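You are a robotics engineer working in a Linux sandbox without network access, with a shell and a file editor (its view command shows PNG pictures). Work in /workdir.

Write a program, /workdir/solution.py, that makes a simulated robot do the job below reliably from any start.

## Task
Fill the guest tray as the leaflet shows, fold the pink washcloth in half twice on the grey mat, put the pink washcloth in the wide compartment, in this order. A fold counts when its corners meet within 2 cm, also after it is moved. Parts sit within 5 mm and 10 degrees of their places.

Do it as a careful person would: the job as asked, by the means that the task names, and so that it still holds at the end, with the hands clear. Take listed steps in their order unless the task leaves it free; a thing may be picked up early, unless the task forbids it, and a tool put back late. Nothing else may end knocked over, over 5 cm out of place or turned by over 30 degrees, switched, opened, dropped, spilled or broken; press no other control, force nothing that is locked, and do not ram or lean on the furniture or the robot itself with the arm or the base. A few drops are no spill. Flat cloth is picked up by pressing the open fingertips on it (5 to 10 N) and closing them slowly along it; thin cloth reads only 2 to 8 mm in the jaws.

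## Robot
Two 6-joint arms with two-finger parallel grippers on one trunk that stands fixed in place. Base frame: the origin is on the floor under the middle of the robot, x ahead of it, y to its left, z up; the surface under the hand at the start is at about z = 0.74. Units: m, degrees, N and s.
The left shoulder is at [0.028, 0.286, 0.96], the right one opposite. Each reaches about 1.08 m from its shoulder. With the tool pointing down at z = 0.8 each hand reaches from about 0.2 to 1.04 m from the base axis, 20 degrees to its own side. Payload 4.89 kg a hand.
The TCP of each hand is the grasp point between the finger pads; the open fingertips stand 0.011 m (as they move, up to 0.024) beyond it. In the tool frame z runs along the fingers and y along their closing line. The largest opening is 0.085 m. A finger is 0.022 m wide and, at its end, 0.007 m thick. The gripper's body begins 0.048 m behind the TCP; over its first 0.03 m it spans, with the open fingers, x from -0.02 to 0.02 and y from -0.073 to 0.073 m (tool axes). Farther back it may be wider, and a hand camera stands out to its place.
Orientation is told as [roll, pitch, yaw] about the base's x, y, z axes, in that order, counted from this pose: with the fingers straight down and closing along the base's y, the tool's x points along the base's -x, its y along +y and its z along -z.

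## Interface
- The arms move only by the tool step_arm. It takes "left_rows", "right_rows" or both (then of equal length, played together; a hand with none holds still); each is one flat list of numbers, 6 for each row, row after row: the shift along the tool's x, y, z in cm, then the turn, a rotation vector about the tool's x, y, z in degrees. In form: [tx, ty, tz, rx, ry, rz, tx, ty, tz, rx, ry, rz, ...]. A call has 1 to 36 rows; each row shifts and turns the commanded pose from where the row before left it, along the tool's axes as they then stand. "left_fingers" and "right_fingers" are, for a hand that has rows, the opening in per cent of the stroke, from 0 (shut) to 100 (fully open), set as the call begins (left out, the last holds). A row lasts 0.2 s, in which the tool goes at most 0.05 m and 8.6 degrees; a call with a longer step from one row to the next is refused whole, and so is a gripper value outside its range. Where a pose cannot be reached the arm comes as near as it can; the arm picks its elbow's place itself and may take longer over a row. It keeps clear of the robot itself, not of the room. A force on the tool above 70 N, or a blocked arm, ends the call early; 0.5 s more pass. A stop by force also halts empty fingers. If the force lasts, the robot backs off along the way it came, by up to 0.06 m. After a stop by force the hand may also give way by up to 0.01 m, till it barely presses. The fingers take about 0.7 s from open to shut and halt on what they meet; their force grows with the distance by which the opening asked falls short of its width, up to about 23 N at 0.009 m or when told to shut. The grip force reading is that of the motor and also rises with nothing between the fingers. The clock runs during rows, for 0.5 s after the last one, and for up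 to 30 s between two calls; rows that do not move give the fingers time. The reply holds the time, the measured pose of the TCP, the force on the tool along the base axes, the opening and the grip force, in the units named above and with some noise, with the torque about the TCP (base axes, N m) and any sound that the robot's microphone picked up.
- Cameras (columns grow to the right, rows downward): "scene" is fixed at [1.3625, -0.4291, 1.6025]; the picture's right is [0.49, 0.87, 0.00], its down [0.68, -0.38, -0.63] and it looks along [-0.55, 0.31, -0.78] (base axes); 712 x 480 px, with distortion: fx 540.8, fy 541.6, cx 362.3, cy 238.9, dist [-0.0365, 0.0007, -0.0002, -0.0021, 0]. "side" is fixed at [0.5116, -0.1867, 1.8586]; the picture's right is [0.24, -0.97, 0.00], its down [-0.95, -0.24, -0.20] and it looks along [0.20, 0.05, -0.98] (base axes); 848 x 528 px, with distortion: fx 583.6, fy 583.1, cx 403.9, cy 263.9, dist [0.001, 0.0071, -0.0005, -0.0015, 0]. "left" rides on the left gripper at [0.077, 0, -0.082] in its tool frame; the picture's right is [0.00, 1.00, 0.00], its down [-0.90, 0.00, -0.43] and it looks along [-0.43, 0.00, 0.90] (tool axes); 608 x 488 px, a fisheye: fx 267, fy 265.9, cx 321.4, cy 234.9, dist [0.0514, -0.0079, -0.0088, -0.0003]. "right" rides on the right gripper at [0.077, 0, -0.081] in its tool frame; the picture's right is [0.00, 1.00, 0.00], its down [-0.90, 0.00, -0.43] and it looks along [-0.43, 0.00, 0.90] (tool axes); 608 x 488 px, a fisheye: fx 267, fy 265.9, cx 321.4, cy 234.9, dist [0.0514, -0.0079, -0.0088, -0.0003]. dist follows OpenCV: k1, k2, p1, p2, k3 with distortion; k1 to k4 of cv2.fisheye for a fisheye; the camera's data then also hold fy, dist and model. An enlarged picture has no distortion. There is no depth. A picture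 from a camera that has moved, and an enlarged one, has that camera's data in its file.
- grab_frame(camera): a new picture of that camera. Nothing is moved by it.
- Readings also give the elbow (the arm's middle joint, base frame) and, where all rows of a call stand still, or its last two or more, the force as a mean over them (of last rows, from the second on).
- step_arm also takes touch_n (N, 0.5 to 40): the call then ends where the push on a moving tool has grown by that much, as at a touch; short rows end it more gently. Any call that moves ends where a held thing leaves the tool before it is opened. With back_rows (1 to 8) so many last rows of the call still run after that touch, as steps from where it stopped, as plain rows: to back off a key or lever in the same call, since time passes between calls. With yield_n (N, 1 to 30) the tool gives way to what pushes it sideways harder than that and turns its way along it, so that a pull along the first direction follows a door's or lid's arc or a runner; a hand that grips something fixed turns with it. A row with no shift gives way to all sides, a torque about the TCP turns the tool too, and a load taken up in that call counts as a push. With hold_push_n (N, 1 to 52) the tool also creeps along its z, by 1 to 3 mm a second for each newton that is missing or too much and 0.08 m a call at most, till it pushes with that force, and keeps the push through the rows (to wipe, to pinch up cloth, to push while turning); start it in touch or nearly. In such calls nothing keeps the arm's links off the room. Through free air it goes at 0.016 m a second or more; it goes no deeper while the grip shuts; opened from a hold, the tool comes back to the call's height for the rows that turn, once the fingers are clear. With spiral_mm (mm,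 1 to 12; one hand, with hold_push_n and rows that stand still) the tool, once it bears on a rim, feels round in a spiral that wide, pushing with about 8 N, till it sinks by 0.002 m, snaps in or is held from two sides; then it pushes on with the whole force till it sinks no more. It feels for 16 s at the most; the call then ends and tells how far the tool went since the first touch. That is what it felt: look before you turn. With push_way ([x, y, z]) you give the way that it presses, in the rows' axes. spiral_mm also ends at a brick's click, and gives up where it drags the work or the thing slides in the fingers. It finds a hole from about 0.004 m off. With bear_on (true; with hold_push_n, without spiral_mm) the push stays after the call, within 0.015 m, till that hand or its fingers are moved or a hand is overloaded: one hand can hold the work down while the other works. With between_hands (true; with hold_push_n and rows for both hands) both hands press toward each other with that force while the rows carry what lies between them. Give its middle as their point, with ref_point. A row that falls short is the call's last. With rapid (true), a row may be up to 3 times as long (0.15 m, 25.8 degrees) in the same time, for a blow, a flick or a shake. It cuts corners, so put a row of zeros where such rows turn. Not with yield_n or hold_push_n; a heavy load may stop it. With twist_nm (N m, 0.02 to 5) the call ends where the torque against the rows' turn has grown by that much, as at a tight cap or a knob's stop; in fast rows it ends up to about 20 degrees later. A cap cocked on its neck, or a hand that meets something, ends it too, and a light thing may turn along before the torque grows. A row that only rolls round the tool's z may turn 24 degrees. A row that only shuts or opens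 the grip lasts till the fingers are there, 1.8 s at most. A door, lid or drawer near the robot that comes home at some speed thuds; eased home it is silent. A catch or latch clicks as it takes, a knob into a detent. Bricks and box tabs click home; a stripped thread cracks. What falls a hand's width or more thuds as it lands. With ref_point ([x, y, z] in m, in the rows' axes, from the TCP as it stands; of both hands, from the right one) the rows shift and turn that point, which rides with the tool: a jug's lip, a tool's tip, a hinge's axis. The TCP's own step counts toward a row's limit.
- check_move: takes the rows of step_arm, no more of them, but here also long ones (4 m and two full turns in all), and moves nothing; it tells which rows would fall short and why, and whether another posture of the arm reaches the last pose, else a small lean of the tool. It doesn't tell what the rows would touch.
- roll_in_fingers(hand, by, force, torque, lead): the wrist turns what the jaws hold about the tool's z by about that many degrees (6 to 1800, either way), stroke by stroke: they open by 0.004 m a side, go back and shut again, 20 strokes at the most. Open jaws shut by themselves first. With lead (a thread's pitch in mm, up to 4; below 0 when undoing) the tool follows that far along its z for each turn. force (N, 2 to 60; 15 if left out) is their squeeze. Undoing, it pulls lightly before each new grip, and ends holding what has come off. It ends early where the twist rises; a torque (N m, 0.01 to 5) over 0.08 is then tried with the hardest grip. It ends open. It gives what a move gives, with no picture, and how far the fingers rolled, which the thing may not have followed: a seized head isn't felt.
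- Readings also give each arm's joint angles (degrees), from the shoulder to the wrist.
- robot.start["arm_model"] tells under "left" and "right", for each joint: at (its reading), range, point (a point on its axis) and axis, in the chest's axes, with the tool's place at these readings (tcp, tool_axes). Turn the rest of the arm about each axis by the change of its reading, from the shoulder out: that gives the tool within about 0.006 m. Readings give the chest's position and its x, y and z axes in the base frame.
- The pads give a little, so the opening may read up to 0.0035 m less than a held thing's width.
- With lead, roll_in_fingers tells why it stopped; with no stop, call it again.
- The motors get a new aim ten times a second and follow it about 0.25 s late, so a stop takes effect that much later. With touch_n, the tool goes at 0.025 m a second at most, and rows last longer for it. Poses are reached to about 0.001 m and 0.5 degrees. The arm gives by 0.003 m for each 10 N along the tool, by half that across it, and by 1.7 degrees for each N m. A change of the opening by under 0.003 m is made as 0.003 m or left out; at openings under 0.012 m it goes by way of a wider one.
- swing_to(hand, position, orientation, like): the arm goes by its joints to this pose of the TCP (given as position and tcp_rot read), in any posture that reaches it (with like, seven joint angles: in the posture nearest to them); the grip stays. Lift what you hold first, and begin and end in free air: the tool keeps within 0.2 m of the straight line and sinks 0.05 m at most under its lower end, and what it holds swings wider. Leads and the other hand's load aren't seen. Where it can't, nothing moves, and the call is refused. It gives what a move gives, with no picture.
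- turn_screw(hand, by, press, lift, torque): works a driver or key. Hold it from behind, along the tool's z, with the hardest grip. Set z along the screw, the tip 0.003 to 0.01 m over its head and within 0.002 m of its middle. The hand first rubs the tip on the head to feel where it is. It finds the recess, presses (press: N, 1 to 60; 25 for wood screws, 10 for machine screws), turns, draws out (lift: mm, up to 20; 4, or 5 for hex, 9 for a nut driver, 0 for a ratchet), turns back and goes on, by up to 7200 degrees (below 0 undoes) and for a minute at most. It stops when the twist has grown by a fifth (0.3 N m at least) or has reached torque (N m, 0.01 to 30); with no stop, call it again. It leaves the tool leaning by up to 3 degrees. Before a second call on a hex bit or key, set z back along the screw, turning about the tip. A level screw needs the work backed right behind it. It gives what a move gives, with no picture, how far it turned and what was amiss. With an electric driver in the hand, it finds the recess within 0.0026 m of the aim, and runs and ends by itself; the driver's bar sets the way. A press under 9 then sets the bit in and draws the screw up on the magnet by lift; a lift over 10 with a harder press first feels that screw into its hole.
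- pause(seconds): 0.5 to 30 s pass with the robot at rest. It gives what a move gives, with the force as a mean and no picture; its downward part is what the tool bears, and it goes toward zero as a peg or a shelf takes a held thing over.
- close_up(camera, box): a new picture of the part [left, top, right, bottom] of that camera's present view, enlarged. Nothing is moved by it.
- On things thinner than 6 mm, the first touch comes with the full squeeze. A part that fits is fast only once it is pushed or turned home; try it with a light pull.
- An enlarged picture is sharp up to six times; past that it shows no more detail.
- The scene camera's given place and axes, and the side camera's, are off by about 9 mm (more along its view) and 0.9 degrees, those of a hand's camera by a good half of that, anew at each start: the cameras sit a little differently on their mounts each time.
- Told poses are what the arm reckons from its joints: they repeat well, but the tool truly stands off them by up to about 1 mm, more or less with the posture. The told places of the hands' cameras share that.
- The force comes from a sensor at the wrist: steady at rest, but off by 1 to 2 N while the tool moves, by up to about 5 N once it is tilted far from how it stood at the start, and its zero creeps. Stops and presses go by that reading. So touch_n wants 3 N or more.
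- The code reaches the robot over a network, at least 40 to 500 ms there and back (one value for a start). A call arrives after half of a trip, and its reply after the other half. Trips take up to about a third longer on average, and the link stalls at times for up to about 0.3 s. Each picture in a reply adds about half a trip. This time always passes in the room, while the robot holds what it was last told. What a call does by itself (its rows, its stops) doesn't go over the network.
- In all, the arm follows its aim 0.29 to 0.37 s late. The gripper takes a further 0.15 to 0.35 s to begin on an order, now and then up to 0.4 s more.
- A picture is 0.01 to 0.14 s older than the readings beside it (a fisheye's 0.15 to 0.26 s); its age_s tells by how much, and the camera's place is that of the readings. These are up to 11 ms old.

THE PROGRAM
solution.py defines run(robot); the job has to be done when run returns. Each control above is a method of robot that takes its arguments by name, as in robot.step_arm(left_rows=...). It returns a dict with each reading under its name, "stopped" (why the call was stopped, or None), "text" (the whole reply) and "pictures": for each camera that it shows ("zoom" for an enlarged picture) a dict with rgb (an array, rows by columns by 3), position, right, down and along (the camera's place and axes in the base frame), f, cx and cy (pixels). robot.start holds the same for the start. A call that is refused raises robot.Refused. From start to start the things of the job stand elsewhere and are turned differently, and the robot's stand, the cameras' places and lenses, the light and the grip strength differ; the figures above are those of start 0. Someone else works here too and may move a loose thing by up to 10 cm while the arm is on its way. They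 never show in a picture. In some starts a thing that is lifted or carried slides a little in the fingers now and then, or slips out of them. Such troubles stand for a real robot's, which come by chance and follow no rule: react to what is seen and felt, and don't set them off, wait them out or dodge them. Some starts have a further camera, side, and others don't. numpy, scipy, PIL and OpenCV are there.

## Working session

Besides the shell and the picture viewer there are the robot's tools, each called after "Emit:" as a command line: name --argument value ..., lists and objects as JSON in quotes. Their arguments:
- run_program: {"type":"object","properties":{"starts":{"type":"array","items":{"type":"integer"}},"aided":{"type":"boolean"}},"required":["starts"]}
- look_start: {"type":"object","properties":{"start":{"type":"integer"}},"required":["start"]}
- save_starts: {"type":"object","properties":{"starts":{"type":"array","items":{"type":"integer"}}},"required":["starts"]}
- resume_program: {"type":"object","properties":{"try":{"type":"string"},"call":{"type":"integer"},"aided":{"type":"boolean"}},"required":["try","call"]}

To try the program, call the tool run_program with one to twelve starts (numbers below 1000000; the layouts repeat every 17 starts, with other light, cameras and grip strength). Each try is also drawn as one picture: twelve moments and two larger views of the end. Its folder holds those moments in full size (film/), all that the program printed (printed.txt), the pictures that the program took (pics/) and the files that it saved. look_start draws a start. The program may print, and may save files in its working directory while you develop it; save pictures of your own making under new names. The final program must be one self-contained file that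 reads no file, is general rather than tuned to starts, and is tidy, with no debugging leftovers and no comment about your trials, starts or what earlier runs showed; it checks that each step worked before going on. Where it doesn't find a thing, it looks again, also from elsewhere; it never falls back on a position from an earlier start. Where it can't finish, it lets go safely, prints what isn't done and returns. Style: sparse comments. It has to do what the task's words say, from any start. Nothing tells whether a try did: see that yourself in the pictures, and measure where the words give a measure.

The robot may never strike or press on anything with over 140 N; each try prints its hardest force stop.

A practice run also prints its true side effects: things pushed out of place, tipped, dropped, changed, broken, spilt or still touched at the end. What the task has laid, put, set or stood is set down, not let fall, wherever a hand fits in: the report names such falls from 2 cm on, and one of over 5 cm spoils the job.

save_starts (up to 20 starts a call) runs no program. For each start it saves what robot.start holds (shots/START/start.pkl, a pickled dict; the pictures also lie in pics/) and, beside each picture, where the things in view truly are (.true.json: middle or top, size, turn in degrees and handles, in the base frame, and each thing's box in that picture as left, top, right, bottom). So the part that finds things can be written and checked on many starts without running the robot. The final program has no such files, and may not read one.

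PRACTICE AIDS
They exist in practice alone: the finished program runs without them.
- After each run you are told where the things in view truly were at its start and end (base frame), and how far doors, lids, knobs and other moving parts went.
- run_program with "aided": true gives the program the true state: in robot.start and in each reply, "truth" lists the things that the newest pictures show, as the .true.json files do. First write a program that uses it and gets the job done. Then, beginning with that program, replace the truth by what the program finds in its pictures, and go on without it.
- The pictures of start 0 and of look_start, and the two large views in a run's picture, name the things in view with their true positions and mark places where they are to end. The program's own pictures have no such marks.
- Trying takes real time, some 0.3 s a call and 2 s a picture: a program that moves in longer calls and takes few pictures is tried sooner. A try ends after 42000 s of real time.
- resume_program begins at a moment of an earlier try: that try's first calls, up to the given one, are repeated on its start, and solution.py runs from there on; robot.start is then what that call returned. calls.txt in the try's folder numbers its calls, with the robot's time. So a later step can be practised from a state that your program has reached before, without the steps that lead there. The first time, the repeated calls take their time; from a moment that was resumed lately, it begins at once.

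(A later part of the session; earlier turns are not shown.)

```bash
cd /workdir && cat src/a_base.py src/b_things.py
```

```text
"""Fill the guest tray as its leaflet shows, fold the washcloth twice and lay it in the tray."""
from collections import namedtuple
from contextlib import suppress
from functools import lru_cache
from itertools import product

import cv2
import numpy as np
from scipy.spatial import ConvexHull
from scipy.spatial.transform import Rotation

UP = np.array([0.0, 0.0, 1.0])
TABLE_Z = 0.74


class Trouble(Exception):
    """A step that could not be done."""


class Mishap(Trouble):
    """A step went wrong, but may be tried again after a new look."""


# ---------------------------------------------------------------- geometry

def vec(*parts):
    return np.hstack(parts).astype(float)


def unit(v):
    return v / np.maximum(np.linalg.norm(v, axis=-1, keepdims=True), 1e-12)


def turn(degrees):
    return Rotation.from_rotvec(np.radians(degrees)).as_matrix()


def turn_of(matrix):
    return np.degrees(Rotation.from_matrix(matrix).as_rotvec())


def wrap(degrees, period=360.0):
    return (degrees + period / 2) % period - period / 2


def frame(position=(0, 0, 0), axes=None, yaw=0.0):
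    pose = np.eye(4)
    pose[:3, :3] = turn(UP * yaw) if axes is None else axes
    pose[:3, 3] = position
    return pose


def place_of(pose):
    return pose[:3, 3].copy()


def yaw_of(pose):
    return np.degrees(np.arctan2(pose[1, 0], pose[0, 0]))


def lean_of(pose):
    return np.degrees(np.arccos(np.clip(pose[2, 2], -1, 1)))


def lies(pose):
    return int(lean_of(pose) > 45)


def shifted(pose, by):
    return frame(pose[:3, 3] + by, pose[:3, :3])


def nudged(pose, step):
    """The pose after a shift (m) and a turn (degrees) in its own axes."""
    return pose @ frame(step[:3], turn(step[3:]))


def step_between(start, end):
    step = inverse(start) @ end
    return vec(place_of(step), turn_of(step[:3, :3]))


def spread(x=(0,), y=(0,), z=(0,), about_x=(0,), about_y=(0,)):
    """The steps for all combinations of some shifts and turns."""
    return np.array(list(product(x, y, z, about_x, about_y, [0])), float)


def carry(pose, points):
    return np.asarray(points) @ pose[:3, :3].T + pose[:3, 3]


def inverse(pose):
    return frame(-pose[:3, :3].T @ pose[:3, 3], pose[:3, :3].T)


def ring(radius, z, x=0.0, y=0.0, count=40):
    a = np.arange(count) * 2 * np.pi / count
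    return np.column_stack([x + radius * np.cos(a), y + radius * np.sin(a), np.full(count, z)])


def oblong(length, width, z, corner=0.0, x=0.0, y=0.0):
    a = np.radians(np.add.outer([0, 90, 180, 270], np.linspace(0, 90, 5) if corner else [45]))
    side = np.array([[1, 1], [-1, 1], [-1, -1], [1, -1]])[:, None]
    xy = side * [length / 2 - corner, width / 2 - corner] + corner * np.dstack([np.cos(a), np.sin(a)])
    xy = xy.reshape(-1, 2) + [x, y]
    return np.column_stack([xy, np.full(len(xy), z)])


def lathe(*profile):
    return np.vstack([ring(radius, z) for radius, z in profile])


def block(length, width, foot, top, corner=0.0, edge=0.0):
    layers = []
    for a in np.radians([0, 30, 60, 90]) if edge else [0.0]:
        inset, rise = edge * (1 - np.cos(a)), edge * (1 - np.sin(a))
        for z in (foot + rise, top - rise):
            layers.append(oblong(length - 2 * inset, width - 2 * inset, z, corner and max(corner - inset, 1e-4)))
    return np.vstack(layers)


def box(xs, ys, zs):
    return np.array([[x, y, z] for x in xs for y in ys for z in zs], float)


def patch(length, width, z):
    return box(np.arange(-length / 2, length / 2 + 1e-4, 0.002), np.arange(-width / 2, width / 2 + 1e-4, 0.002), [z])


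def resample(loop, spacing, image=None):
    """Points on a closed line, evenly spaced on it or on its image, with its direction there."""
    step, image = np.roll(loop, -1, axis=0) - loop, loop if image is None else image
    lengths = np.linalg.norm(np.roll(image, -1, axis=0) - image, axis=1)
    ends = np.cumsum(lengths)
    at = np.arange(spacing / 2, ends[-1], spacing)
    k = np.searchsorted(ends, at)
    return loop[k] + step[k] * (1 - (ends[k] - at) / lengths[k])[:, None], unit(step)[k]


class Solid:
    """The convex hull of some points, and the paints on it."""

    def __init__(self, points, *paints):
        hull = ConvexHull(points)
        self.points, self.paints = points[hull.vertices], paints
        self.planes = np.unique(hull.equations.round(6), axis=0)

    def hides(self, points, eye, grow):
        """Which of the points have the solid between them and the eye."""
        depth = points @ self.planes[:, :3].T + self.planes[:, 3] - grow
        rate = (eye - points) @ self.planes[:, :3].T
        at = -depth / np.where(np.abs(rate) < 1e-12, 1e-12, rate)
        enter = np.where(rate < 0, at, 0).max(axis=1)
        leave = np.where(rate >= 0, at, 1).min(axis=1)
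        return np.maximum(enter, 0) < np.minimum(leave, 1)


class Shape:
    """Convex parts, whose outlines show in a picture, and lines that show where they are not hidden."""

    def __init__(self, parts=(), lines=()):
        self.parts, self.lines = parts, list(lines)

    def hides(self, pose, points, eye, grow):
        back = inverse(pose)
        points, eye = carry(back, points), carry(back, eye)
        hidden = np.zeros(len(points), bool)
        for part in self.parts:
            hidden |= part.hides(points, eye, grow)
        return hidden

    def edges(self, pose, view, spacing):
        """Points, so many pixels apart, on the edges that the view shows, and their directions; in own axes."""
        loops = list(self.lines)
        for part in self.parts:
            pixels = view.project(carry(pose, part.points)).astype(np.float32)
            loops.append(part.points[cv2.convexHull(pixels, returnPoints=False)[:, 0]])
        points, ways = (np.vstack(a) for a in zip(*(resample(loop, spacing, view.project(carry(pose, loop)))
                                                    for loop in loops)))
        keep = ~self.hides(pose, carry(pose, points), view.eye, -0.0003)
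        return points[keep], ways[keep]


# ---------------------------------------------------------------- the things

def outside(a, b):
    """Signed distance from a corner, given those from its two sides."""
    return np.hypot(np.maximum(a, 0), np.maximum(b, 0)) + np.minimum(np.maximum(a, b), 0)


class Looks:
    """What to search a plan for: level outlines, painted places, and the turns that look different."""

    def __init__(self, outlines, paints=(), yaws=(0,), least=0.2):
        self.outlines, self.paints, self.yaws, self.least = outlines, paints, yaws, least


def looks_from_above(shape, pose):
    outlines, paints = [], []
    for part in shape.parts:
        points = carry(pose, part.points)
        outline = points[ConvexHull(points[:, :2]).vertices] * [1, 1, 0] + UP * pose[2, 3]
        middle, size = (points.min(axis=0) + points.max(axis=0)) / 2, np.ptp(points, axis=0)
        outlines.append(outline)
        paints.append((part.paints[0], middle + patch(*size * [0.5, 0.5, 0.4])))
    return Looks(outlines, paints, range(0, 360, 12), 0.12)


class Body:
    """A thing's shape and looks, and its bulk as prisms (length, width, corner, foot, top, x, y)."""

    def __init__(self, name, shape, looks, bulk):
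        self.name, self.shape, self.looks = name, shape, looks
        self.bulk = [tuple(b) + (0, 0)[len(b) - 5:] for b in bulk]
        self.height = max(b[4] for b in bulk)
        self.skin = np.vstack([
            resample(oblong(length, width, z, corner, x, y), 0.008)[0]
            for length, width, corner, foot, top, x, y in self.bulk for z in np.linspace(foot, top, 3)])

    def gaps(self, pose, points):
        local = carry(inverse(pose), points)
        gaps = np.inf
        for length, width, corner, foot, top, x, y in self.bulk:
            a = np.abs(local[..., 0] - x) - length / 2 + corner
            b = np.abs(local[..., 1] - y) - width / 2 + corner
            side = outside(a, b) - corner
            gaps = np.minimum(gaps, outside(side, np.maximum(foot - local[..., 2], local[..., 2] - top)))
        return gaps


# The fingertips' height on a part, its width there, and the yaw of the closing line unless it is round.
Hold = namedtuple("Hold", "height width across", defaults=[None])


class Part(Body):
    """A thing that goes into the tray.

    seat: its place in the tray's axes; entry: how far above that it first meets its hole.
    holds: best first. rests: the ways it may be found, each as its pose and its looks over a spot of the table.
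    surround: what hides its foot there. perches: steps from the seat to where one side has caught on the rim.
    """

    def __init__(self, name, shape, looks, bulk, seat, entry, holds):
        super().__init__(name, shape, looks, bulk)
        self.seat, self.entry, self.holds = frame(seat), entry, [Hold(*hold) for hold in holds]
        self.round = self.holds[0].across is None
        self.middle = UP * self.height / 2
        self.surround = Shape([Solid(block(0.3, 0.3, -0.05, entry - 0.001))])
        self.perches = [vec(uphill * slide + np.cross(uphill, UP) * aside + UP * entry / 2,
                            np.cross(uphill, UP) * min(np.degrees(entry / width), 15))
                        for axis, width in zip(np.eye(3), bulk[0][:2]) for uphill in (axis, -axis)
                        for slide, aside in ((0.003, 0), (0.007, 0), (0.011, 0.002), (0.011, -0.002))]
        self.rests = [(frame(), looks)]
        if self.height > bulk[0][0] and self.round:
            lying = frame((-self.height / 2, 0, bulk[0][0] / 2), turn([0, 90, 0]))
            self.rests.append((lying, looks_from_above(shape, lying)))


def column(width, foot, top):
    return width, width, width / 2, foot, top


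FLOOR, INSERT_TOP, RIM = 0.006, 0.020, 0.028
WELL = INSERT_TOP - FLOOR


# Lightness, redness and blueness against the table's wood, and how far each may differ.
PAINTS = {
    "white": ((0.3, -0.14, 0.22), (0.25, 0.06, 0.07)), "bristles": ((0.0, -0.1, 0.11), (0.4, 0.04, 0.05)),
    "orange": ((-0.2, 0.26, -0.32), (0.3, 0.08, 0.13)), "blue": ((-0.17, -0.38, 0.47), (0.3, 0.13, 0.12)),
    "green": ((-0.2, -0.35, -0.1), (0.3, 0.11, 0.12)), "yellow": ((-0.2, 0.03, -0.62), (0.35, 0.08, 0.2)),
    "teal": ((-0.8, -0.8, 0.22), (0.55, 0.3, 0.12)), "purple": ((0.1, 0.0, 0.5), (0.35, 0.07, 0.1)),
    "brown": ((-0.6, 0.16, 0.04), (0.35, 0.12, 0.12)), "pink": ((-0.2, 0.24, 0.12), (0.45, 0.1, 0.07)),
    "grey": ((-0.2, -0.21, 0.28), (0.35, 0.09, 0.09))}
HALF_TURN = range(0, 180, 10)


def bottle(name, paint, along):
    shape = Shape([Solid(lathe((0.014, 0), (0.015, 0.001), (0.015, 0.0237)), paint),
                   Solid(lathe((0.0152, 0.0237), (0.0152, 0.056), (0.014, 0.059), (0.0082, 0.0678)), paint, "white"),
                   Solid(lathe((0.00955, 0.0683), (0.00955, 0.081), (0.0085, 0.082)), "white")],
                  [ring(0.0152, 0.0315), ring(0.0152, 0.0467)])
    looks = Looks([ring(0.0093, 0.08)], [("white", patch(0.008, 0.008, 0.08)), (paint, ring(0.012, 0.058))])
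    return Part(name, shape, looks, [column(0.030, 0, 0.061), column(0.019, 0.061, 0.082)], (along, 0.070, FLOOR),
                WELL, [(0.036, 0.030), (0.044, 0.030), (0.068, 0.0186)])


BRUSH = Part("nail brush",
             Shape([Solid(block(0.080, 0.028, 0, 0.014, 0.003, 0.003), "brown"),
                    Solid(np.vstack([oblong(0.069, 0.021, 0.014), oblong(0.0705, 0.0216, 0.028, 0.001)]), "bristles")],
                   [ring(0.0026, 0.028, x, y, 12)[1::2]
                    for x in (-0.033, 0.033) for y in (-0.009, -0.003, 0.003, 0.009)]),
             Looks([oblong(0.080, 0.028, 0.012)],
                   [("bristles", patch(0.068, 0.016, 0.026)),
                    ("brown", resample(oblong(0.078, 0.026, 0.006), 0.002)[0])], HALF_TURN),
             [(0.080, 0.028, 0.002, 0, 0.028)], (0.079, 0.018, FLOOR), WELL, [(0.016, 0.023, 90)])
DISH = Part("soap dish",
            Shape([Solid(np.vstack([block(0.053, 0.075, 0, 0.003, 0.005, 0.001),
                                    block(0.054, 0.076, 0.020, 0.022, 0.005, 0.0007)]), "white")],
                  [oblong(0.0484, 0.0704, 0.022, 0.002)]),
            Looks([oblong(0.054, 0.076, 0.02, 0.005)], [("white", patch(0.048, 0.070, 0.02))], HALF_TURN, 0.48),
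            [(0.054, 0.076, 0.005, 0, 0.022)], (0.138, -0.052, FLOOR), WELL, [(0.0155, 0.054, 0), (0.008, 0.076, 90)])
SOAP = Part("guest soap",
            Shape([Solid(block(0.042, 0.064, 0, 0.022, 0.0055, 0.0055), "purple")]),
            Looks([oblong(0.042, 0.064, 0.016, 0.005)], [("purple", patch(0.036, 0.058, 0.02))], HALF_TURN, 0.4),
            [(0.042, 0.064, 0.005, 0, 0.022)], (0.138, -0.052, FLOOR + 0.012), 0.010,
            [(0.011, 0.042, 0), (0.006, 0.064, 90)])
BALM = Part("lip balm",
            Shape([Solid(lathe((0.0083, 0), (0.0083, 0.0378)), "yellow"),
                   Solid(lathe((0.0085, 0.0378), (0.0085, 0.055), (0.0075, 0.056)), "white")]),
            Looks([ring(0.0085, 0.054)],
                  [("white", patch(0.008, 0.008, 0.054)), ("yellow", patch(0.008, 0.008, 0.002))]),
            [column(0.017, 0, 0.056)], (0.151, 0.018, FLOOR), WELL, [(0.032, 0.017), (0.042, 0.017)])
CUP = Part("rinsing cup",
           Shape([Solid(lathe((0.0237, 0), (0.0247, 0.001), (0.0274, 0.0744), (0.0268, 0.075)), "teal")],
                 [ring(0.0243, 0.075)]),
           Looks([ring(0.0265, 0.074)], [("teal", ring(0.023, 0.074))], least=0.4),
           [column(0.055, 0, 0.075)], (0.063, -0.052, FLOOR), WELL, [(0.048, 0.054), (0.058, 0.054)])
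LID = Part("cup lid",
           Shape([Solid(lathe((0.021, 0), (0.021, 0.0064)), "white"),
                  Solid(lathe((0.0276, 0.0064), (0.028, 0.0068), (0.028, 0.0106), (0.0276, 0.011)), "white"),
                  Solid(lathe((0.008, 0.011), (0.008, 0.026), (0.007, 0.027)), "white")]),
           Looks([ring(0.028, 0.01)], [("white", patch(0.036, 0.036, 0.01))], least=0.55),
           [column(0.056, 0, 0.011), column(0.016, 0.011, 0.027)], (0.063, -0.052, FLOOR + 0.069), 0.006,
           [(0.013, 0.016)])
SHAMPOO = bottle("shampoo bottle", "orange", 0.053)
CONDITIONER = bottle("conditioner bottle", "blue", 0.101)
LOTION = bottle("lotion bottle", "green", 0.149)
LEAFLET_ORDER = [BRUSH, DISH, SOAP, BALM, CUP, LID, LOTION, CONDITIONER, SHAMPOO]

HOLES = [ring(0.016, INSERT_TOP, *p.seat[:2, 3]) for p in (SHAMPOO, CONDITIONER, LOTION)] + [
    ring(0.0095, INSERT_TOP, *BALM.seat[:2, 3]), ring(0.026, INSERT_TOP, *CUP.seat[:2, 3]),
    oblong(0.082, 0.030, INSERT_TOP, 0, *BRUSH.seat[:2, 3]), oblong(0.056, 0.078, INSERT_TOP, 0, *DISH.seat[:2, 3])]
INSERT_MIDDLE = vec(0.101, 0, INSERT_TOP)
COMPARTMENT_MIDDLE = vec(-0.076, 0, FLOOR)
TRAY = Body("guest tray", Shape(lines=HOLES),
            Looks(HOLES + [oblong(0.370, 0.214, INSERT_TOP)], yaws=range(0, 360, 3), least=0.4),
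            [(0.370, 0.214, 0, 0, FLOOR), (0.152, 0.2, 0, 0, INSERT_TOP, 0.101, 0),
             (0.370, 0.008, 0, 0, RIM, 0, 0.103), (0.370, 0.008, 0, 0, RIM, 0, -0.103),
             (0.008, 0.214, 0, 0, RIM, 0.181, 0), (0.008, 0.214, 0, 0, RIM, -0.181, 0)])
MAT_SIDE, MAT_TOP = 0.308, 0.003
MAT = Body("grey mat", Shape([Solid(block(MAT_SIDE, MAT_SIDE, 0, MAT_TOP))]),
           Looks([oblong(MAT_SIDE, MAT_SIDE, MAT_TOP)],
                 [("grey", resample(oblong(MAT_SIDE - 0.014, MAT_SIDE - 0.014, MAT_TOP), 0.003)[0])],
                 range(-44, 46, 2)),
           [(MAT_SIDE, MAT_SIDE, 0, 0, MAT_TOP)])


# ---------------------------------------------------------------- the robot's build

STROKE, LONGEST = 0.085, 0.810
DOWN = np.diag([-1.0, 1.0, -1.0])
SIDE = {"left": 1, "right": -1}


def other(hand):
    return "left" if hand == "right" else "right"


def shoulder(hand):
    return vec(0.06, 0.42 * SIDE[hand], 0.96)


def tool_axes(yaw=0.0, tilt=0.0):
    """Fingers down, turned by yaw, then tilted about their closing line away from the camera's side."""
    return turn(UP * yaw) @ turn([0, -tilt, 0]) @ DOWN


def wrist_joints(hand, pose):
    """For a pose of the tool: the middle of the wrist, the end of the forearm and the elbow's axis."""
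    wrist = place_of(pose) - 0.2421 * pose[:3, 2]
    x, y, _ = wrist - shoulder(hand)
    heading = np.arctan2(y, x) + SIDE[hand] * np.arcsin(min(0.134 / np.hypot(x, y), 1))
    across = vec(-np.sin(heading), np.cos(heading), 0)
    return wrist, wrist - 0.1 * unit(np.cross(pose[:3, 2], across)), across


def posture(hand, pose):
    """Distance from the shoulder to the end of the forearm and the last joint's angle, for a pose of the tool."""
    wrist, forearm, across = wrist_joints(hand, pose)
    link, reach = wrist - forearm, forearm - shoulder(hand)
    return (np.linalg.norm(reach - across * (across @ reach)),
            np.degrees(np.arctan2(link @ -pose[:3, 1], link @ -pose[:3, 0])))


def reachable(hand, pose, spare=0.0):
    span, roll = posture(hand, pose)
    return 0.3 < span < LONGEST - spare and abs(roll) < 168


def tip_length(opening):
    """How far the fingertips stand beyond the TCP."""
    return np.sqrt(0.0575 ** 2 - (opening / 2 - 0.0057) ** 2) - 0.033


def finger_boxes(opening):
    inner, tip = opening / 2, tip_length(opening)
    one = [((-0.011, 0.011), (inner, inner + 0.0075), (tip - 0.038, tip)),
           ((-0.008, 0.008), (inner, inner + 0.014), (tip - 0.038, tip - 0.008)),
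           ((-0.0195, 0.0195), (inner, inner + 0.016), (tip - 0.056, tip - 0.038)),
           ((-0.014, 0.014), (inner, inner + 0.032), (tip - 0.060, tip - 0.042)),
           ((-0.020, 0.020), (inner, max(inner + 0.032, 0.068)), (-0.095, tip - 0.060)),
           ((-0.020, 0.020), (0, 0.045), (-0.095, -0.046))]
    return one + [(xs, (-ys[1], -ys[0]), zs) for xs, ys, zs in one]


WRIST_BOXES = [((-0.054, 0.04), (-0.04, 0.04), (-0.16, -0.076)), ((0.04, 0.103), (-0.016, 0.016), (-0.115, -0.075))]


@lru_cache(None)
def hand_skin(opening):
    """Points on the gripper, its wrist and its camera, in the tool's axes."""
    return np.vstack([box(*(np.linspace(a, b, 2 + int((b - a) / 0.016)) for a, b in spans))
                      for spans in finger_boxes(opening) + WRIST_BOXES])
```

```bash
cd /workdir && cat src/c_vision.py src/d_finding.py src/e_rig.py
```

```text
# ---------------------------------------------------------------- pictures

class Camera:
    """What is learnt about a camera: how it sits off its told pose, and the tone it gives the table's wood."""

    def __init__(self):
        self.mount, self.wood = np.zeros(6), np.zeros(3)


class View:
    def __init__(self, picture, camera, cover=()):
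        self.picture, self.camera, self.cover = picture, camera, list(cover)
        self.told = frame(picture["position"], np.column_stack([picture[k] for k in ("right", "down", "along")]))
        self.height, self.width = picture["rgb"].shape[:2]
        self.tones = cv2.GaussianBlur(np.log(picture["rgb"].astype(np.float32) + 20), (0, 0), 0.8)

    @property
    def pose(self):
        return nudged(self.told, self.camera.mount)

    @property
    def eye(self):
        return place_of(self.pose)

    def project(self, points, pose=None):
        pose = self.pose if pose is None else pose
        local = (points - pose[:3, 3]) @ pose[:3, :3]
        x, y, z = local[..., 0], local[..., 1], local[..., 2]
        p = self.picture
        if p.get("model") == "fisheye":
            off = np.hypot(x, y) + 1e-12
            angle = np.minimum(np.arctan2(off, z), 1.45)
            scale = angle * np.polyval(vec(p["dist"][3::-1], 1), angle ** 2) / off
            x, y = x * scale, y * scale
        else:
            x, y = x / np.maximum(z, 1e-3), y / np.maximum(z, 1e-3)
            if "dist" in p:
                k1, k2, p1, p2, k3 = p["dist"]
                r = np.minimum(x * x + y * y, 1.5)
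                scale = 1 + r * (k1 + r * (k2 + r * k3))
                x, y = (x * scale + 2 * p1 * x * y + p2 * (r + 2 * x * x),
                        y * scale + 2 * p2 * x * y + p1 * (r + 2 * y * y))
        return np.stack([p["cx"] + p["f"] * x, p["cy"] + p.get("fy", p["f"]) * y], axis=-1)

    def holds(self, pixels, border=3):
        u, v = pixels[..., 0], pixels[..., 1]
        inside = (u > border) & (v > border) & (u < self.width - 1 - border) & (v < self.height - 1 - border)
        if self.picture.get("model") == "fisheye":
            inside &= np.hypot(u - self.picture["cx"], v - self.picture["cy"]) < 1.08 * self.picture["f"]
        return inside

    def shows(self, points, others=()):
        seen = self.holds(self.project(points))
        for shape, pose in self.cover + list(others):
            seen[seen] = ~shape.hides(pose, points[seen], self.eye, 0.0015)
        return seen

    def pixel_size(self, point):
        return np.linalg.norm(point - self.eye) / self.picture["f"]

    def votes(self, paints):
        """For every other pixel, 1 if it has the hue of one of the paints and -1 if it hasn't."""
        tones = self.tones[::2, ::2]
        return 2 * np.max([likeness(tones, self.camera, paint, (4, 1.2, 1.2)) for paint in paints], axis=0) - 1


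def sample(image, pixels):
    pixels = pixels.astype(np.float32)
    return cv2.remap(image, pixels[..., 0], pixels[..., 1], cv2.INTER_LINEAR, borderMode=cv2.BORDER_REPLICATE)


def nearest_edges(view, pixels, normals, reach):
    """Offset along each normal to the best edge within reach (pixels), and whether there is one."""
    at = np.arange(-np.ceil(reach) - 2, np.ceil(reach) + 2.1, 0.5)
    tones = sample(view.tones, pixels[:, None] + at[:, None] * normals[:, None])
    slope = np.linalg.norm(tones[:, 2:] - tones[:, :-2], axis=2)
    before, middle, after = slope[:, :-2], slope[:, 1:-1], slope[:, 2:]
    at = at[2:-2]
    floor = np.percentile(slope, 25, axis=1)[:, None]
    peak = (middle >= before) & (middle > after) & (middle > 0.02) & (middle > 1.5 * floor)
    worth = peak * np.sqrt(middle) * np.exp(-0.5 * (at / (0.6 * reach)) ** 2)
    rows, k = np.arange(len(pixels)), worth.argmax(axis=1)
    a, b, c = before[rows, k], middle[rows, k], after[rows, k]
    return at[k] + 0.25 * (a - c) / np.minimum(a - 2 * b + c, -1e-9), peak[rows, k]


def match_edges(shape, pose, view, others, reach):
    size = view.pixel_size(place_of(pose))
    points, ways = shape.edges(pose, view, max(3, 0.001 / size))
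    keep = view.shows(carry(pose, points), others)
    points, ways = points[keep], ways[keep]
    if not len(points):
        return points, np.zeros((0, 2)), np.zeros((0, 2)), 0
    pixels = view.project(carry(pose, points))
    normals = unit(view.project(carry(pose, points + 1e-4 * ways)) - pixels)[:, ::-1] * [1, -1]
    offset, found = nearest_edges(view, pixels, normals, max(reach / size, 1.5))
    return points[found], (pixels + offset[:, None] * normals)[found], normals[found], len(points)


def fit(shape, pose, views, slack, reaches=(0.003, 0.002, 0.001, 0.0006), others=(), pivot=None,
        mount_slack=None, seen=None):
    """Move the shape till its edges lie on those of the views; gives its pose and the share of edges met.

    slack says how far the pose may be off, in its own axes or the pivot's. With mount_slack the camera's mount
    is fitted too; seen then gives the pose at which the shape appears in each view to begin with.
    """
    pivot = pose if pivot is None else pivot
    rest = inverse(pivot) @ pose
    mount = views[0].camera.mount
    slack = vec(slack, np.zeros(6) if mount_slack is None else mount_slack)
    free = np.flatnonzero(slack)
    state = vec(np.zeros(6), mount)

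    def misses(state):
        moved = nudged(pivot, state[:6]) @ rest
        return np.concatenate([
            ((view.project(carry(moved, points), None if mount_slack is None else nudged(view.told, state[6:]))
              - pixels) * normals).sum(axis=1) for view, (points, pixels, normals, _) in zip(views, matches)])

    for reach in reaches:
        poses, seen = seen or [nudged(pivot, state[:6]) @ rest] * len(views), None
        matches = [match_edges(shape, at, view, others, reach) for at, view in zip(poses, views)]
        miss = misses(state)
        if len(miss) < 12:
            return pose, 0.0
        slopes = np.column_stack([(misses(state + 1e-3 * slack * (np.arange(12) == k)) - miss) * 1e3 for k in free])
        step = np.zeros(len(free))
        for _ in range(10):
            left = miss + slopes @ step
            scatter = max(0.4, 1.2 * np.median(np.abs(left)))
            weight = 0.5 / (1 + (left / scatter) ** 2) ** 1.5
            step = -np.linalg.solve(slopes.T @ (slopes * weight[:, None]) + np.eye(len(free)),
                                    slopes.T @ (miss * weight) + state[free] / slack[free])
        state[free] += step * slack[free]
        if mount_slack is not None:
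            mount[:] = state[6:]
    limit = max(0.8, 0.00035 / views[0].pixel_size(place_of(pose)))
    share = np.sum(np.abs(misses(state)) < limit) / sum(m[3] for m in matches)
    return nudged(pivot, state[:6]) @ rest, share


def shade(tones, camera):
    """Lightness, redness and blueness, counted from those of the table's wood."""
    red, green, blue = np.moveaxis(tones - camera.wood, -1, 0)
    return np.stack([(red + green + blue) / 3, red - green, blue - green], axis=-1)


def likeness(tones, camera, paint, latitude=1.0):
    middle, tolerance = PAINTS[paint]
    off = np.abs(shade(tones, camera) - middle) / (np.array(tolerance) * latitude)
    return np.exp(-2 * (np.maximum(off - 1, 0) ** 2).sum(axis=-1))


def coverage(shape, pose, view, others):
    """For each pixel, the number of the shape's solid that shows there, counted from 1."""
    solids = [(k + 1, carry(pose, part.points)) for k, part in enumerate(shape.parts)]
    solids += [(0, carry(at, part.points)) for hider, at in others for part in hider.parts]
    solids.sort(key=lambda solid: -np.linalg.norm(solid[1].mean(axis=0) - view.eye))
    numbers = np.zeros((view.height, view.width), np.uint8)
    for number, points in solids + [(0, carry(at, part.points)) for hider, at in view.cover for part in hider.parts]:
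        cv2.fillConvexPoly(numbers, cv2.convexHull(view.project(points).clip(-5e3, 5e3).astype(np.int32)), number)
    return numbers[::2, ::2]


Fit = namedtuple("Fit", "merit pose")


def best_fit(shape, guess, views, slack, steps, others=(), pivot=None, trust=0.0):
    """The fit that edges and colours bear out best; the farther from the guess, the better it has to be.

    The search begins at each of the steps (in the axes of the pivot), and goes on around the best of them.
    trust is the head start in merit that the guess has over any other place.
    """
    pivot = guess if pivot is None else pivot
    others = [(hider, at) for hider, at in others if np.linalg.norm((at - guess)[:3, 3]) < 0.12]
    votes = [[0] + [view.votes(part.paints) for part in shape.parts] for view in views]
    area = sum(np.count_nonzero(coverage(shape, guess, view, others)) for view in views) + 1

    def trial(start, step, reaches):
        pose, edges = fit(shape, nudged(pivot, step) @ inverse(pivot) @ start, views, slack, reaches, others, pivot)
        colour = sum(np.choose(coverage(shape, pose, view, others), vote).sum() for view, vote in zip(views, votes))
        off = inverse(guess) @ pose
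        shift, angle = np.linalg.norm(place_of(off)), np.linalg.norm(turn_of(off[:3, :3]))
        strain = 4 * shift + 0.004 * angle + trust * min(shift / 0.004, 1) ** 2
        return Fit(edges + 0.6 * colour / area - strain, pose)

    near = [np.zeros(6)] + [way * step for step in np.diag(slack)[np.ptp(steps, axis=0) > 0] for way in (1, -1)]
    fits = [trial(guess, step, (0.003, 0.002, 0.001, 0.0006)) for step in steps]
    fits += [trial(guess, step, (0.001, 0.0006)) for step in near]
    for count in (len(steps) // 12, 1, 1):
        fits.sort(key=lambda found: -found.merit)
        fits += [trial(found.pose, step, (0.0015, 0.001, 0.0006)) for found in fits[:count] for step in near]
    return max(fits, key=lambda found: found.merit)


# ---------------------------------------------------------------- finding things

class Plan:
    """A patch of the table as seen from straight above, at any height, drawn from some views."""

    def __init__(self, views, low, high, cell=0.002, ground=0.0):
        self.views, self.cell, self.ground, self.layers = views, cell, TABLE_Z + ground, {}
        self.grid = np.stack(np.meshgrid(*(np.arange(a, b, cell) for a, b in zip(low, high)), indexing="ij"), -1)

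    def points(self, height):
        return np.dstack([self.grid, np.full(self.grid.shape[:2], self.ground + height)])

    def layer(self, height, paint=None):
        """How much each cell looks like the paint; with none, the way that edges run there (doubled angle)."""
        if (height, paint) not in self.layers:
            points, total, weights = self.points(height), 0, 1e-6
            for view in self.views:
                pixels = view.project(points)
                tones = sample(view.tones, pixels)
                weight = (view.holds(pixels) * unit(view.eye - points)[..., 2] ** (1 if paint else 5))[..., None]
                if paint:
                    value = likeness(tones, view.camera, paint)[..., None]
                else:
                    a, b = np.gradient(tones, axis=(0, 1))
                    value = np.dstack([(a * a - b * b).sum(-1), 2 * (a * b).sum(-1)])
                    value /= (a * a + b * b).sum(-1)[..., None] + 0.03 ** 2
                total, weights = total + weight * value, weights + weight
            self.layers[height, paint] = cv2.GaussianBlur((total / weights).astype(np.float32), (0, 0), 0.8)
        return self.layers[height, paint]

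    def gather(self, layer, points, weights):
        """The weighted mean of a layer over the points, laid around each cell in turn."""
        cells = np.round(points[:, :2] / self.cell).astype(int)
        half = np.abs(cells).max()
        kernel = np.zeros((2 * half + 1,) * 2, np.float32)
        np.add.at(kernel, tuple((cells + half).T), weights / len(points))
        return cv2.filter2D(layer, -1, kernel, borderType=cv2.BORDER_CONSTANT)

    def score(self, looks, yaw):
        spin = turn(UP * yaw).T
        points, ways = (np.vstack(a) @ spin for a in zip(*(resample(loop, self.cell) for loop in looks.outlines)))
        grain = self.layer(points[0, 2])
        score = np.maximum(self.gather(grain[..., 0], points, ways[:, 1] ** 2 - ways[:, 0] ** 2)
                           + self.gather(grain[..., 1], points, -2 * ways[:, 0] * ways[:, 1]), 0)
        for paint, points in looks.paints:
            score *= np.sqrt(np.maximum(self.gather(self.layer(points[0, 2], paint), points @ spin, 1.0), 0.01))
        return score

    def find(self, looks, yaws=None, taken=()):
        """The likeliest pose with these looks that is not where another thing is, and its score."""
        yaws = looks.yaws if yaws is None else yaws
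        scores = np.stack([self.score(looks, yaw) for yaw in yaws])
        for thing, pose in taken:
            scores[:, thing.gaps(pose, self.points(0.002)) < 0.006] = 0
        k, i, j = np.unravel_index(scores.argmax(), scores.shape)
        return frame(vec(self.grid[i, j], self.ground), yaw=yaws[k]), scores[k, i, j]


# ---------------------------------------------------------------- moving and looking

ROW_LIMITS = np.array([[0.049], [8.4]])
LENS = vec(0.077, 0, -0.082)
LENS_AXES = np.array([[0, 1, 0], [-0.902, 0, -0.431], [-0.431, 0, 0.902]]).T


def lean_and_yaw(pose):
    axis = np.cross(-UP, pose[:3, 2])
    lean = unit(axis) * np.degrees(np.arctan2(np.linalg.norm(axis), -pose[2, 2]))
    return lean, yaw_of(turn(-lean) @ pose[:3, :3] @ DOWN)


def line(hand, start, end, step=0.045):
    """Poses from start to end, easing in and out, turning the way the last joint allows."""
    (lean0, yaw0), (lean1, yaw1) = lean_and_yaw(start), lean_and_yaw(end)
    roll = posture(hand, end)[1] - posture(hand, start)[1]
    swing = roll + wrap(yaw1 - yaw0 - roll)
    shift = place_of(end) - place_of(start)
    rows = max(np.linalg.norm(shift) / step, (abs(swing) + np.linalg.norm(lean1 - lean0)) / 7.5)
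    count = int(np.ceil(rows)) + 2 if rows > 0.25 else 1
    pace = np.minimum(np.minimum(np.arange(1, count + 1), np.arange(count, 0, -1)), 3)
    poses = [frame(place_of(start) + s * shift, turn(lean0 + s * (lean1 - lean0)) @ tool_axes(yaw0 + s * swing))
             for s in np.cumsum(pace) / pace.sum()]
    return [within_reach(hand, pose, spare=0) for pose in poses[:-1]] + [end]


def viewpoint(target, distance, yaw=0.0, tilt=0.0):
    """The tool's pose from which its camera has the target in sight, clear of the fingers."""
    axes = tool_axes(yaw, tilt)
    return frame(target - axes @ (LENS + distance * unit(vec(-0.3, 0, 1))), axes)


def within_reach(hand, pose, pivot=None, spare=0.004):
    """The pose, tilted away from the shoulder about the pivot as far as the arm needs."""
    pivot = place_of(pose) if pivot is None else pivot
    axis = unit(np.cross(pivot - shoulder(hand), UP))
    for tilt in np.arange(0, 45, 0.5):
        tilted = frame(pivot, turn(axis * tilt)) @ shifted(pose, -pivot)
        if posture(hand, tilted)[0] < LONGEST - spare:
            break
    return tilted


class Rig:
    def __init__(self, robot):
        self.robot, self.now = robot, robot.start
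        self.cameras = {hand: Camera() for hand in SIDE}
        self.asked = dict.fromkeys(SIDE, STROKE)

    def pose(self, hand):
        angles = Rotation.from_euler("xyz", self.now[hand + "_tcp_rot"], degrees=True)
        return frame(self.now[hand + "_position"], angles.as_matrix() @ DOWN)

    def opening(self, hand):
        return self.now[hand + "_opening"]

    def holds_something(self, hand):
        return self.opening(hand) > self.asked[hand] + 0.003

    def call(self, control, **arguments):
        try:
            return control(**arguments)
        except self.robot.Refused as refusal:
            raise Mishap(f"a call was refused: {refusal}") from None

    def play(self, paths, openings=None, **options):
        """Run the hands through their poses together; gives the reason if that was cut short."""
        rows, last = {hand: [] for hand in paths}, {hand: self.pose(hand) for hand in paths}
        for k in range(max(map(len, paths.values()))):
            steps = {hand: step_between(last[hand], path[min(k, len(path) - 1)]) for hand, path in paths.items()}
            pieces = 1 + int(np.linalg.norm(np.reshape(list(steps.values()), (-1, 2, 3)) / ROW_LIMITS, axis=2).max())
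            for hand, step in steps.items():
                poses = [nudged(last[hand], step * piece / pieces) for piece in range(pieces + 1)]
                rows[hand] += [step_between(*pair) * [100, 100, 100, 1, 1, 1] for pair in zip(poses, poses[1:])]
                last[hand] = poses[-1]
        self.asked.update(openings or {})
        options.update({hand + "_fingers": float(np.clip(100 * opening / STROKE, 0, 100))
                        for hand, opening in (openings or {}).items()})
        for first in range(0, max(map(len, rows.values())), 36):
            batch = {hand + "_rows": np.ravel(rows[hand][first:first + 36]).round(4).tolist() for hand in paths}
            self.now = self.call(self.robot.step_arm, **batch, **options)
            if self.now["stopped"]:
                return self.now["stopped"]
        return None

    def go(self, routes, step=0.045, openings=None, rest=1):
        """Take each hand through its waypoints and come to rest."""
        paths = {}
        for hand, route in routes.items():
            path = [self.pose(hand)]
            for pose in route:
                if np.abs(pose - path[-1]).max() > 1e-4 or len(path) == 1:
                    path += line(hand, path[-1], pose, step)
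            paths[hand] = path[1:] + path[-1:] * rest
        self.follow(paths, openings)

    def follow(self, paths, openings=None):
        stop = self.play(paths, openings)
        if stop:
            raise Mishap(stop)
        for hand, path in paths.items():
            if np.linalg.norm(place_of(path[-1]) - place_of(self.pose(hand))) > 0.015:
                raise Mishap(f"the {hand} hand did not get where it was sent")

    def feel(self, hand, goal, step=0.002, force=4.5):
        """Creep straight to the goal, stopping at a touch."""
        start = place_of(self.pose(hand))
        count = int(np.linalg.norm(place_of(goal) - start) / step) + 1
        path = [frame(place, goal[:3, :3]) for place in np.linspace(start, place_of(goal), count + 1)[1:]]
        return self.play({hand: path + [goal]}, touch_n=force)

    def press(self, hand, slide=UP * 0, **options):
        """Bear down on what is under the hand, while sliding by so much."""
        pose = self.pose(hand)
        path = [shifted(pose, slide * share) for share in np.linspace(0, 1, 3 + int(np.linalg.norm(slide) / 0.0005))]
        self.play({hand: path}, hold_push_n=6, push_way=(-pose[2, :3]).round(4).tolist(), **options)

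    def grip(self, openings):
        return self.play({hand: [self.pose(hand)] for hand in openings}, openings)

    def look(self, hand, around=None):
        """A picture from the hand's camera; enlarged to hold the given points, if there are any."""
        tool = self.pose(hand)
        cover = [(Shape([Solid(box(*spans)) for spans in finger_boxes(self.opening(hand))]), tool)]
        if around is None:
            return View(self.call(self.robot.grab_frame, camera=hand)["pictures"][hand], self.cameras[hand], cover)
        wide = View(self.robot.start["pictures"][hand], self.cameras[hand])
        pixels = wide.project(around, nudged(tool @ frame(LENS, LENS_AXES), self.cameras[hand].mount))
        middle, half = (pixels.max(axis=0) + pixels.min(axis=0)) / 2, np.maximum(np.ptp(pixels, axis=0) / 2 + 8, 50)
        corners = np.clip([middle - half, middle + half], 0, [wide.width - 1, wide.height - 1])
        reply = self.call(self.robot.close_up, camera=hand, box=[int(c) for c in corners.ravel()])
        return View(reply["pictures"]["zoom"], self.cameras[hand], cover)
```

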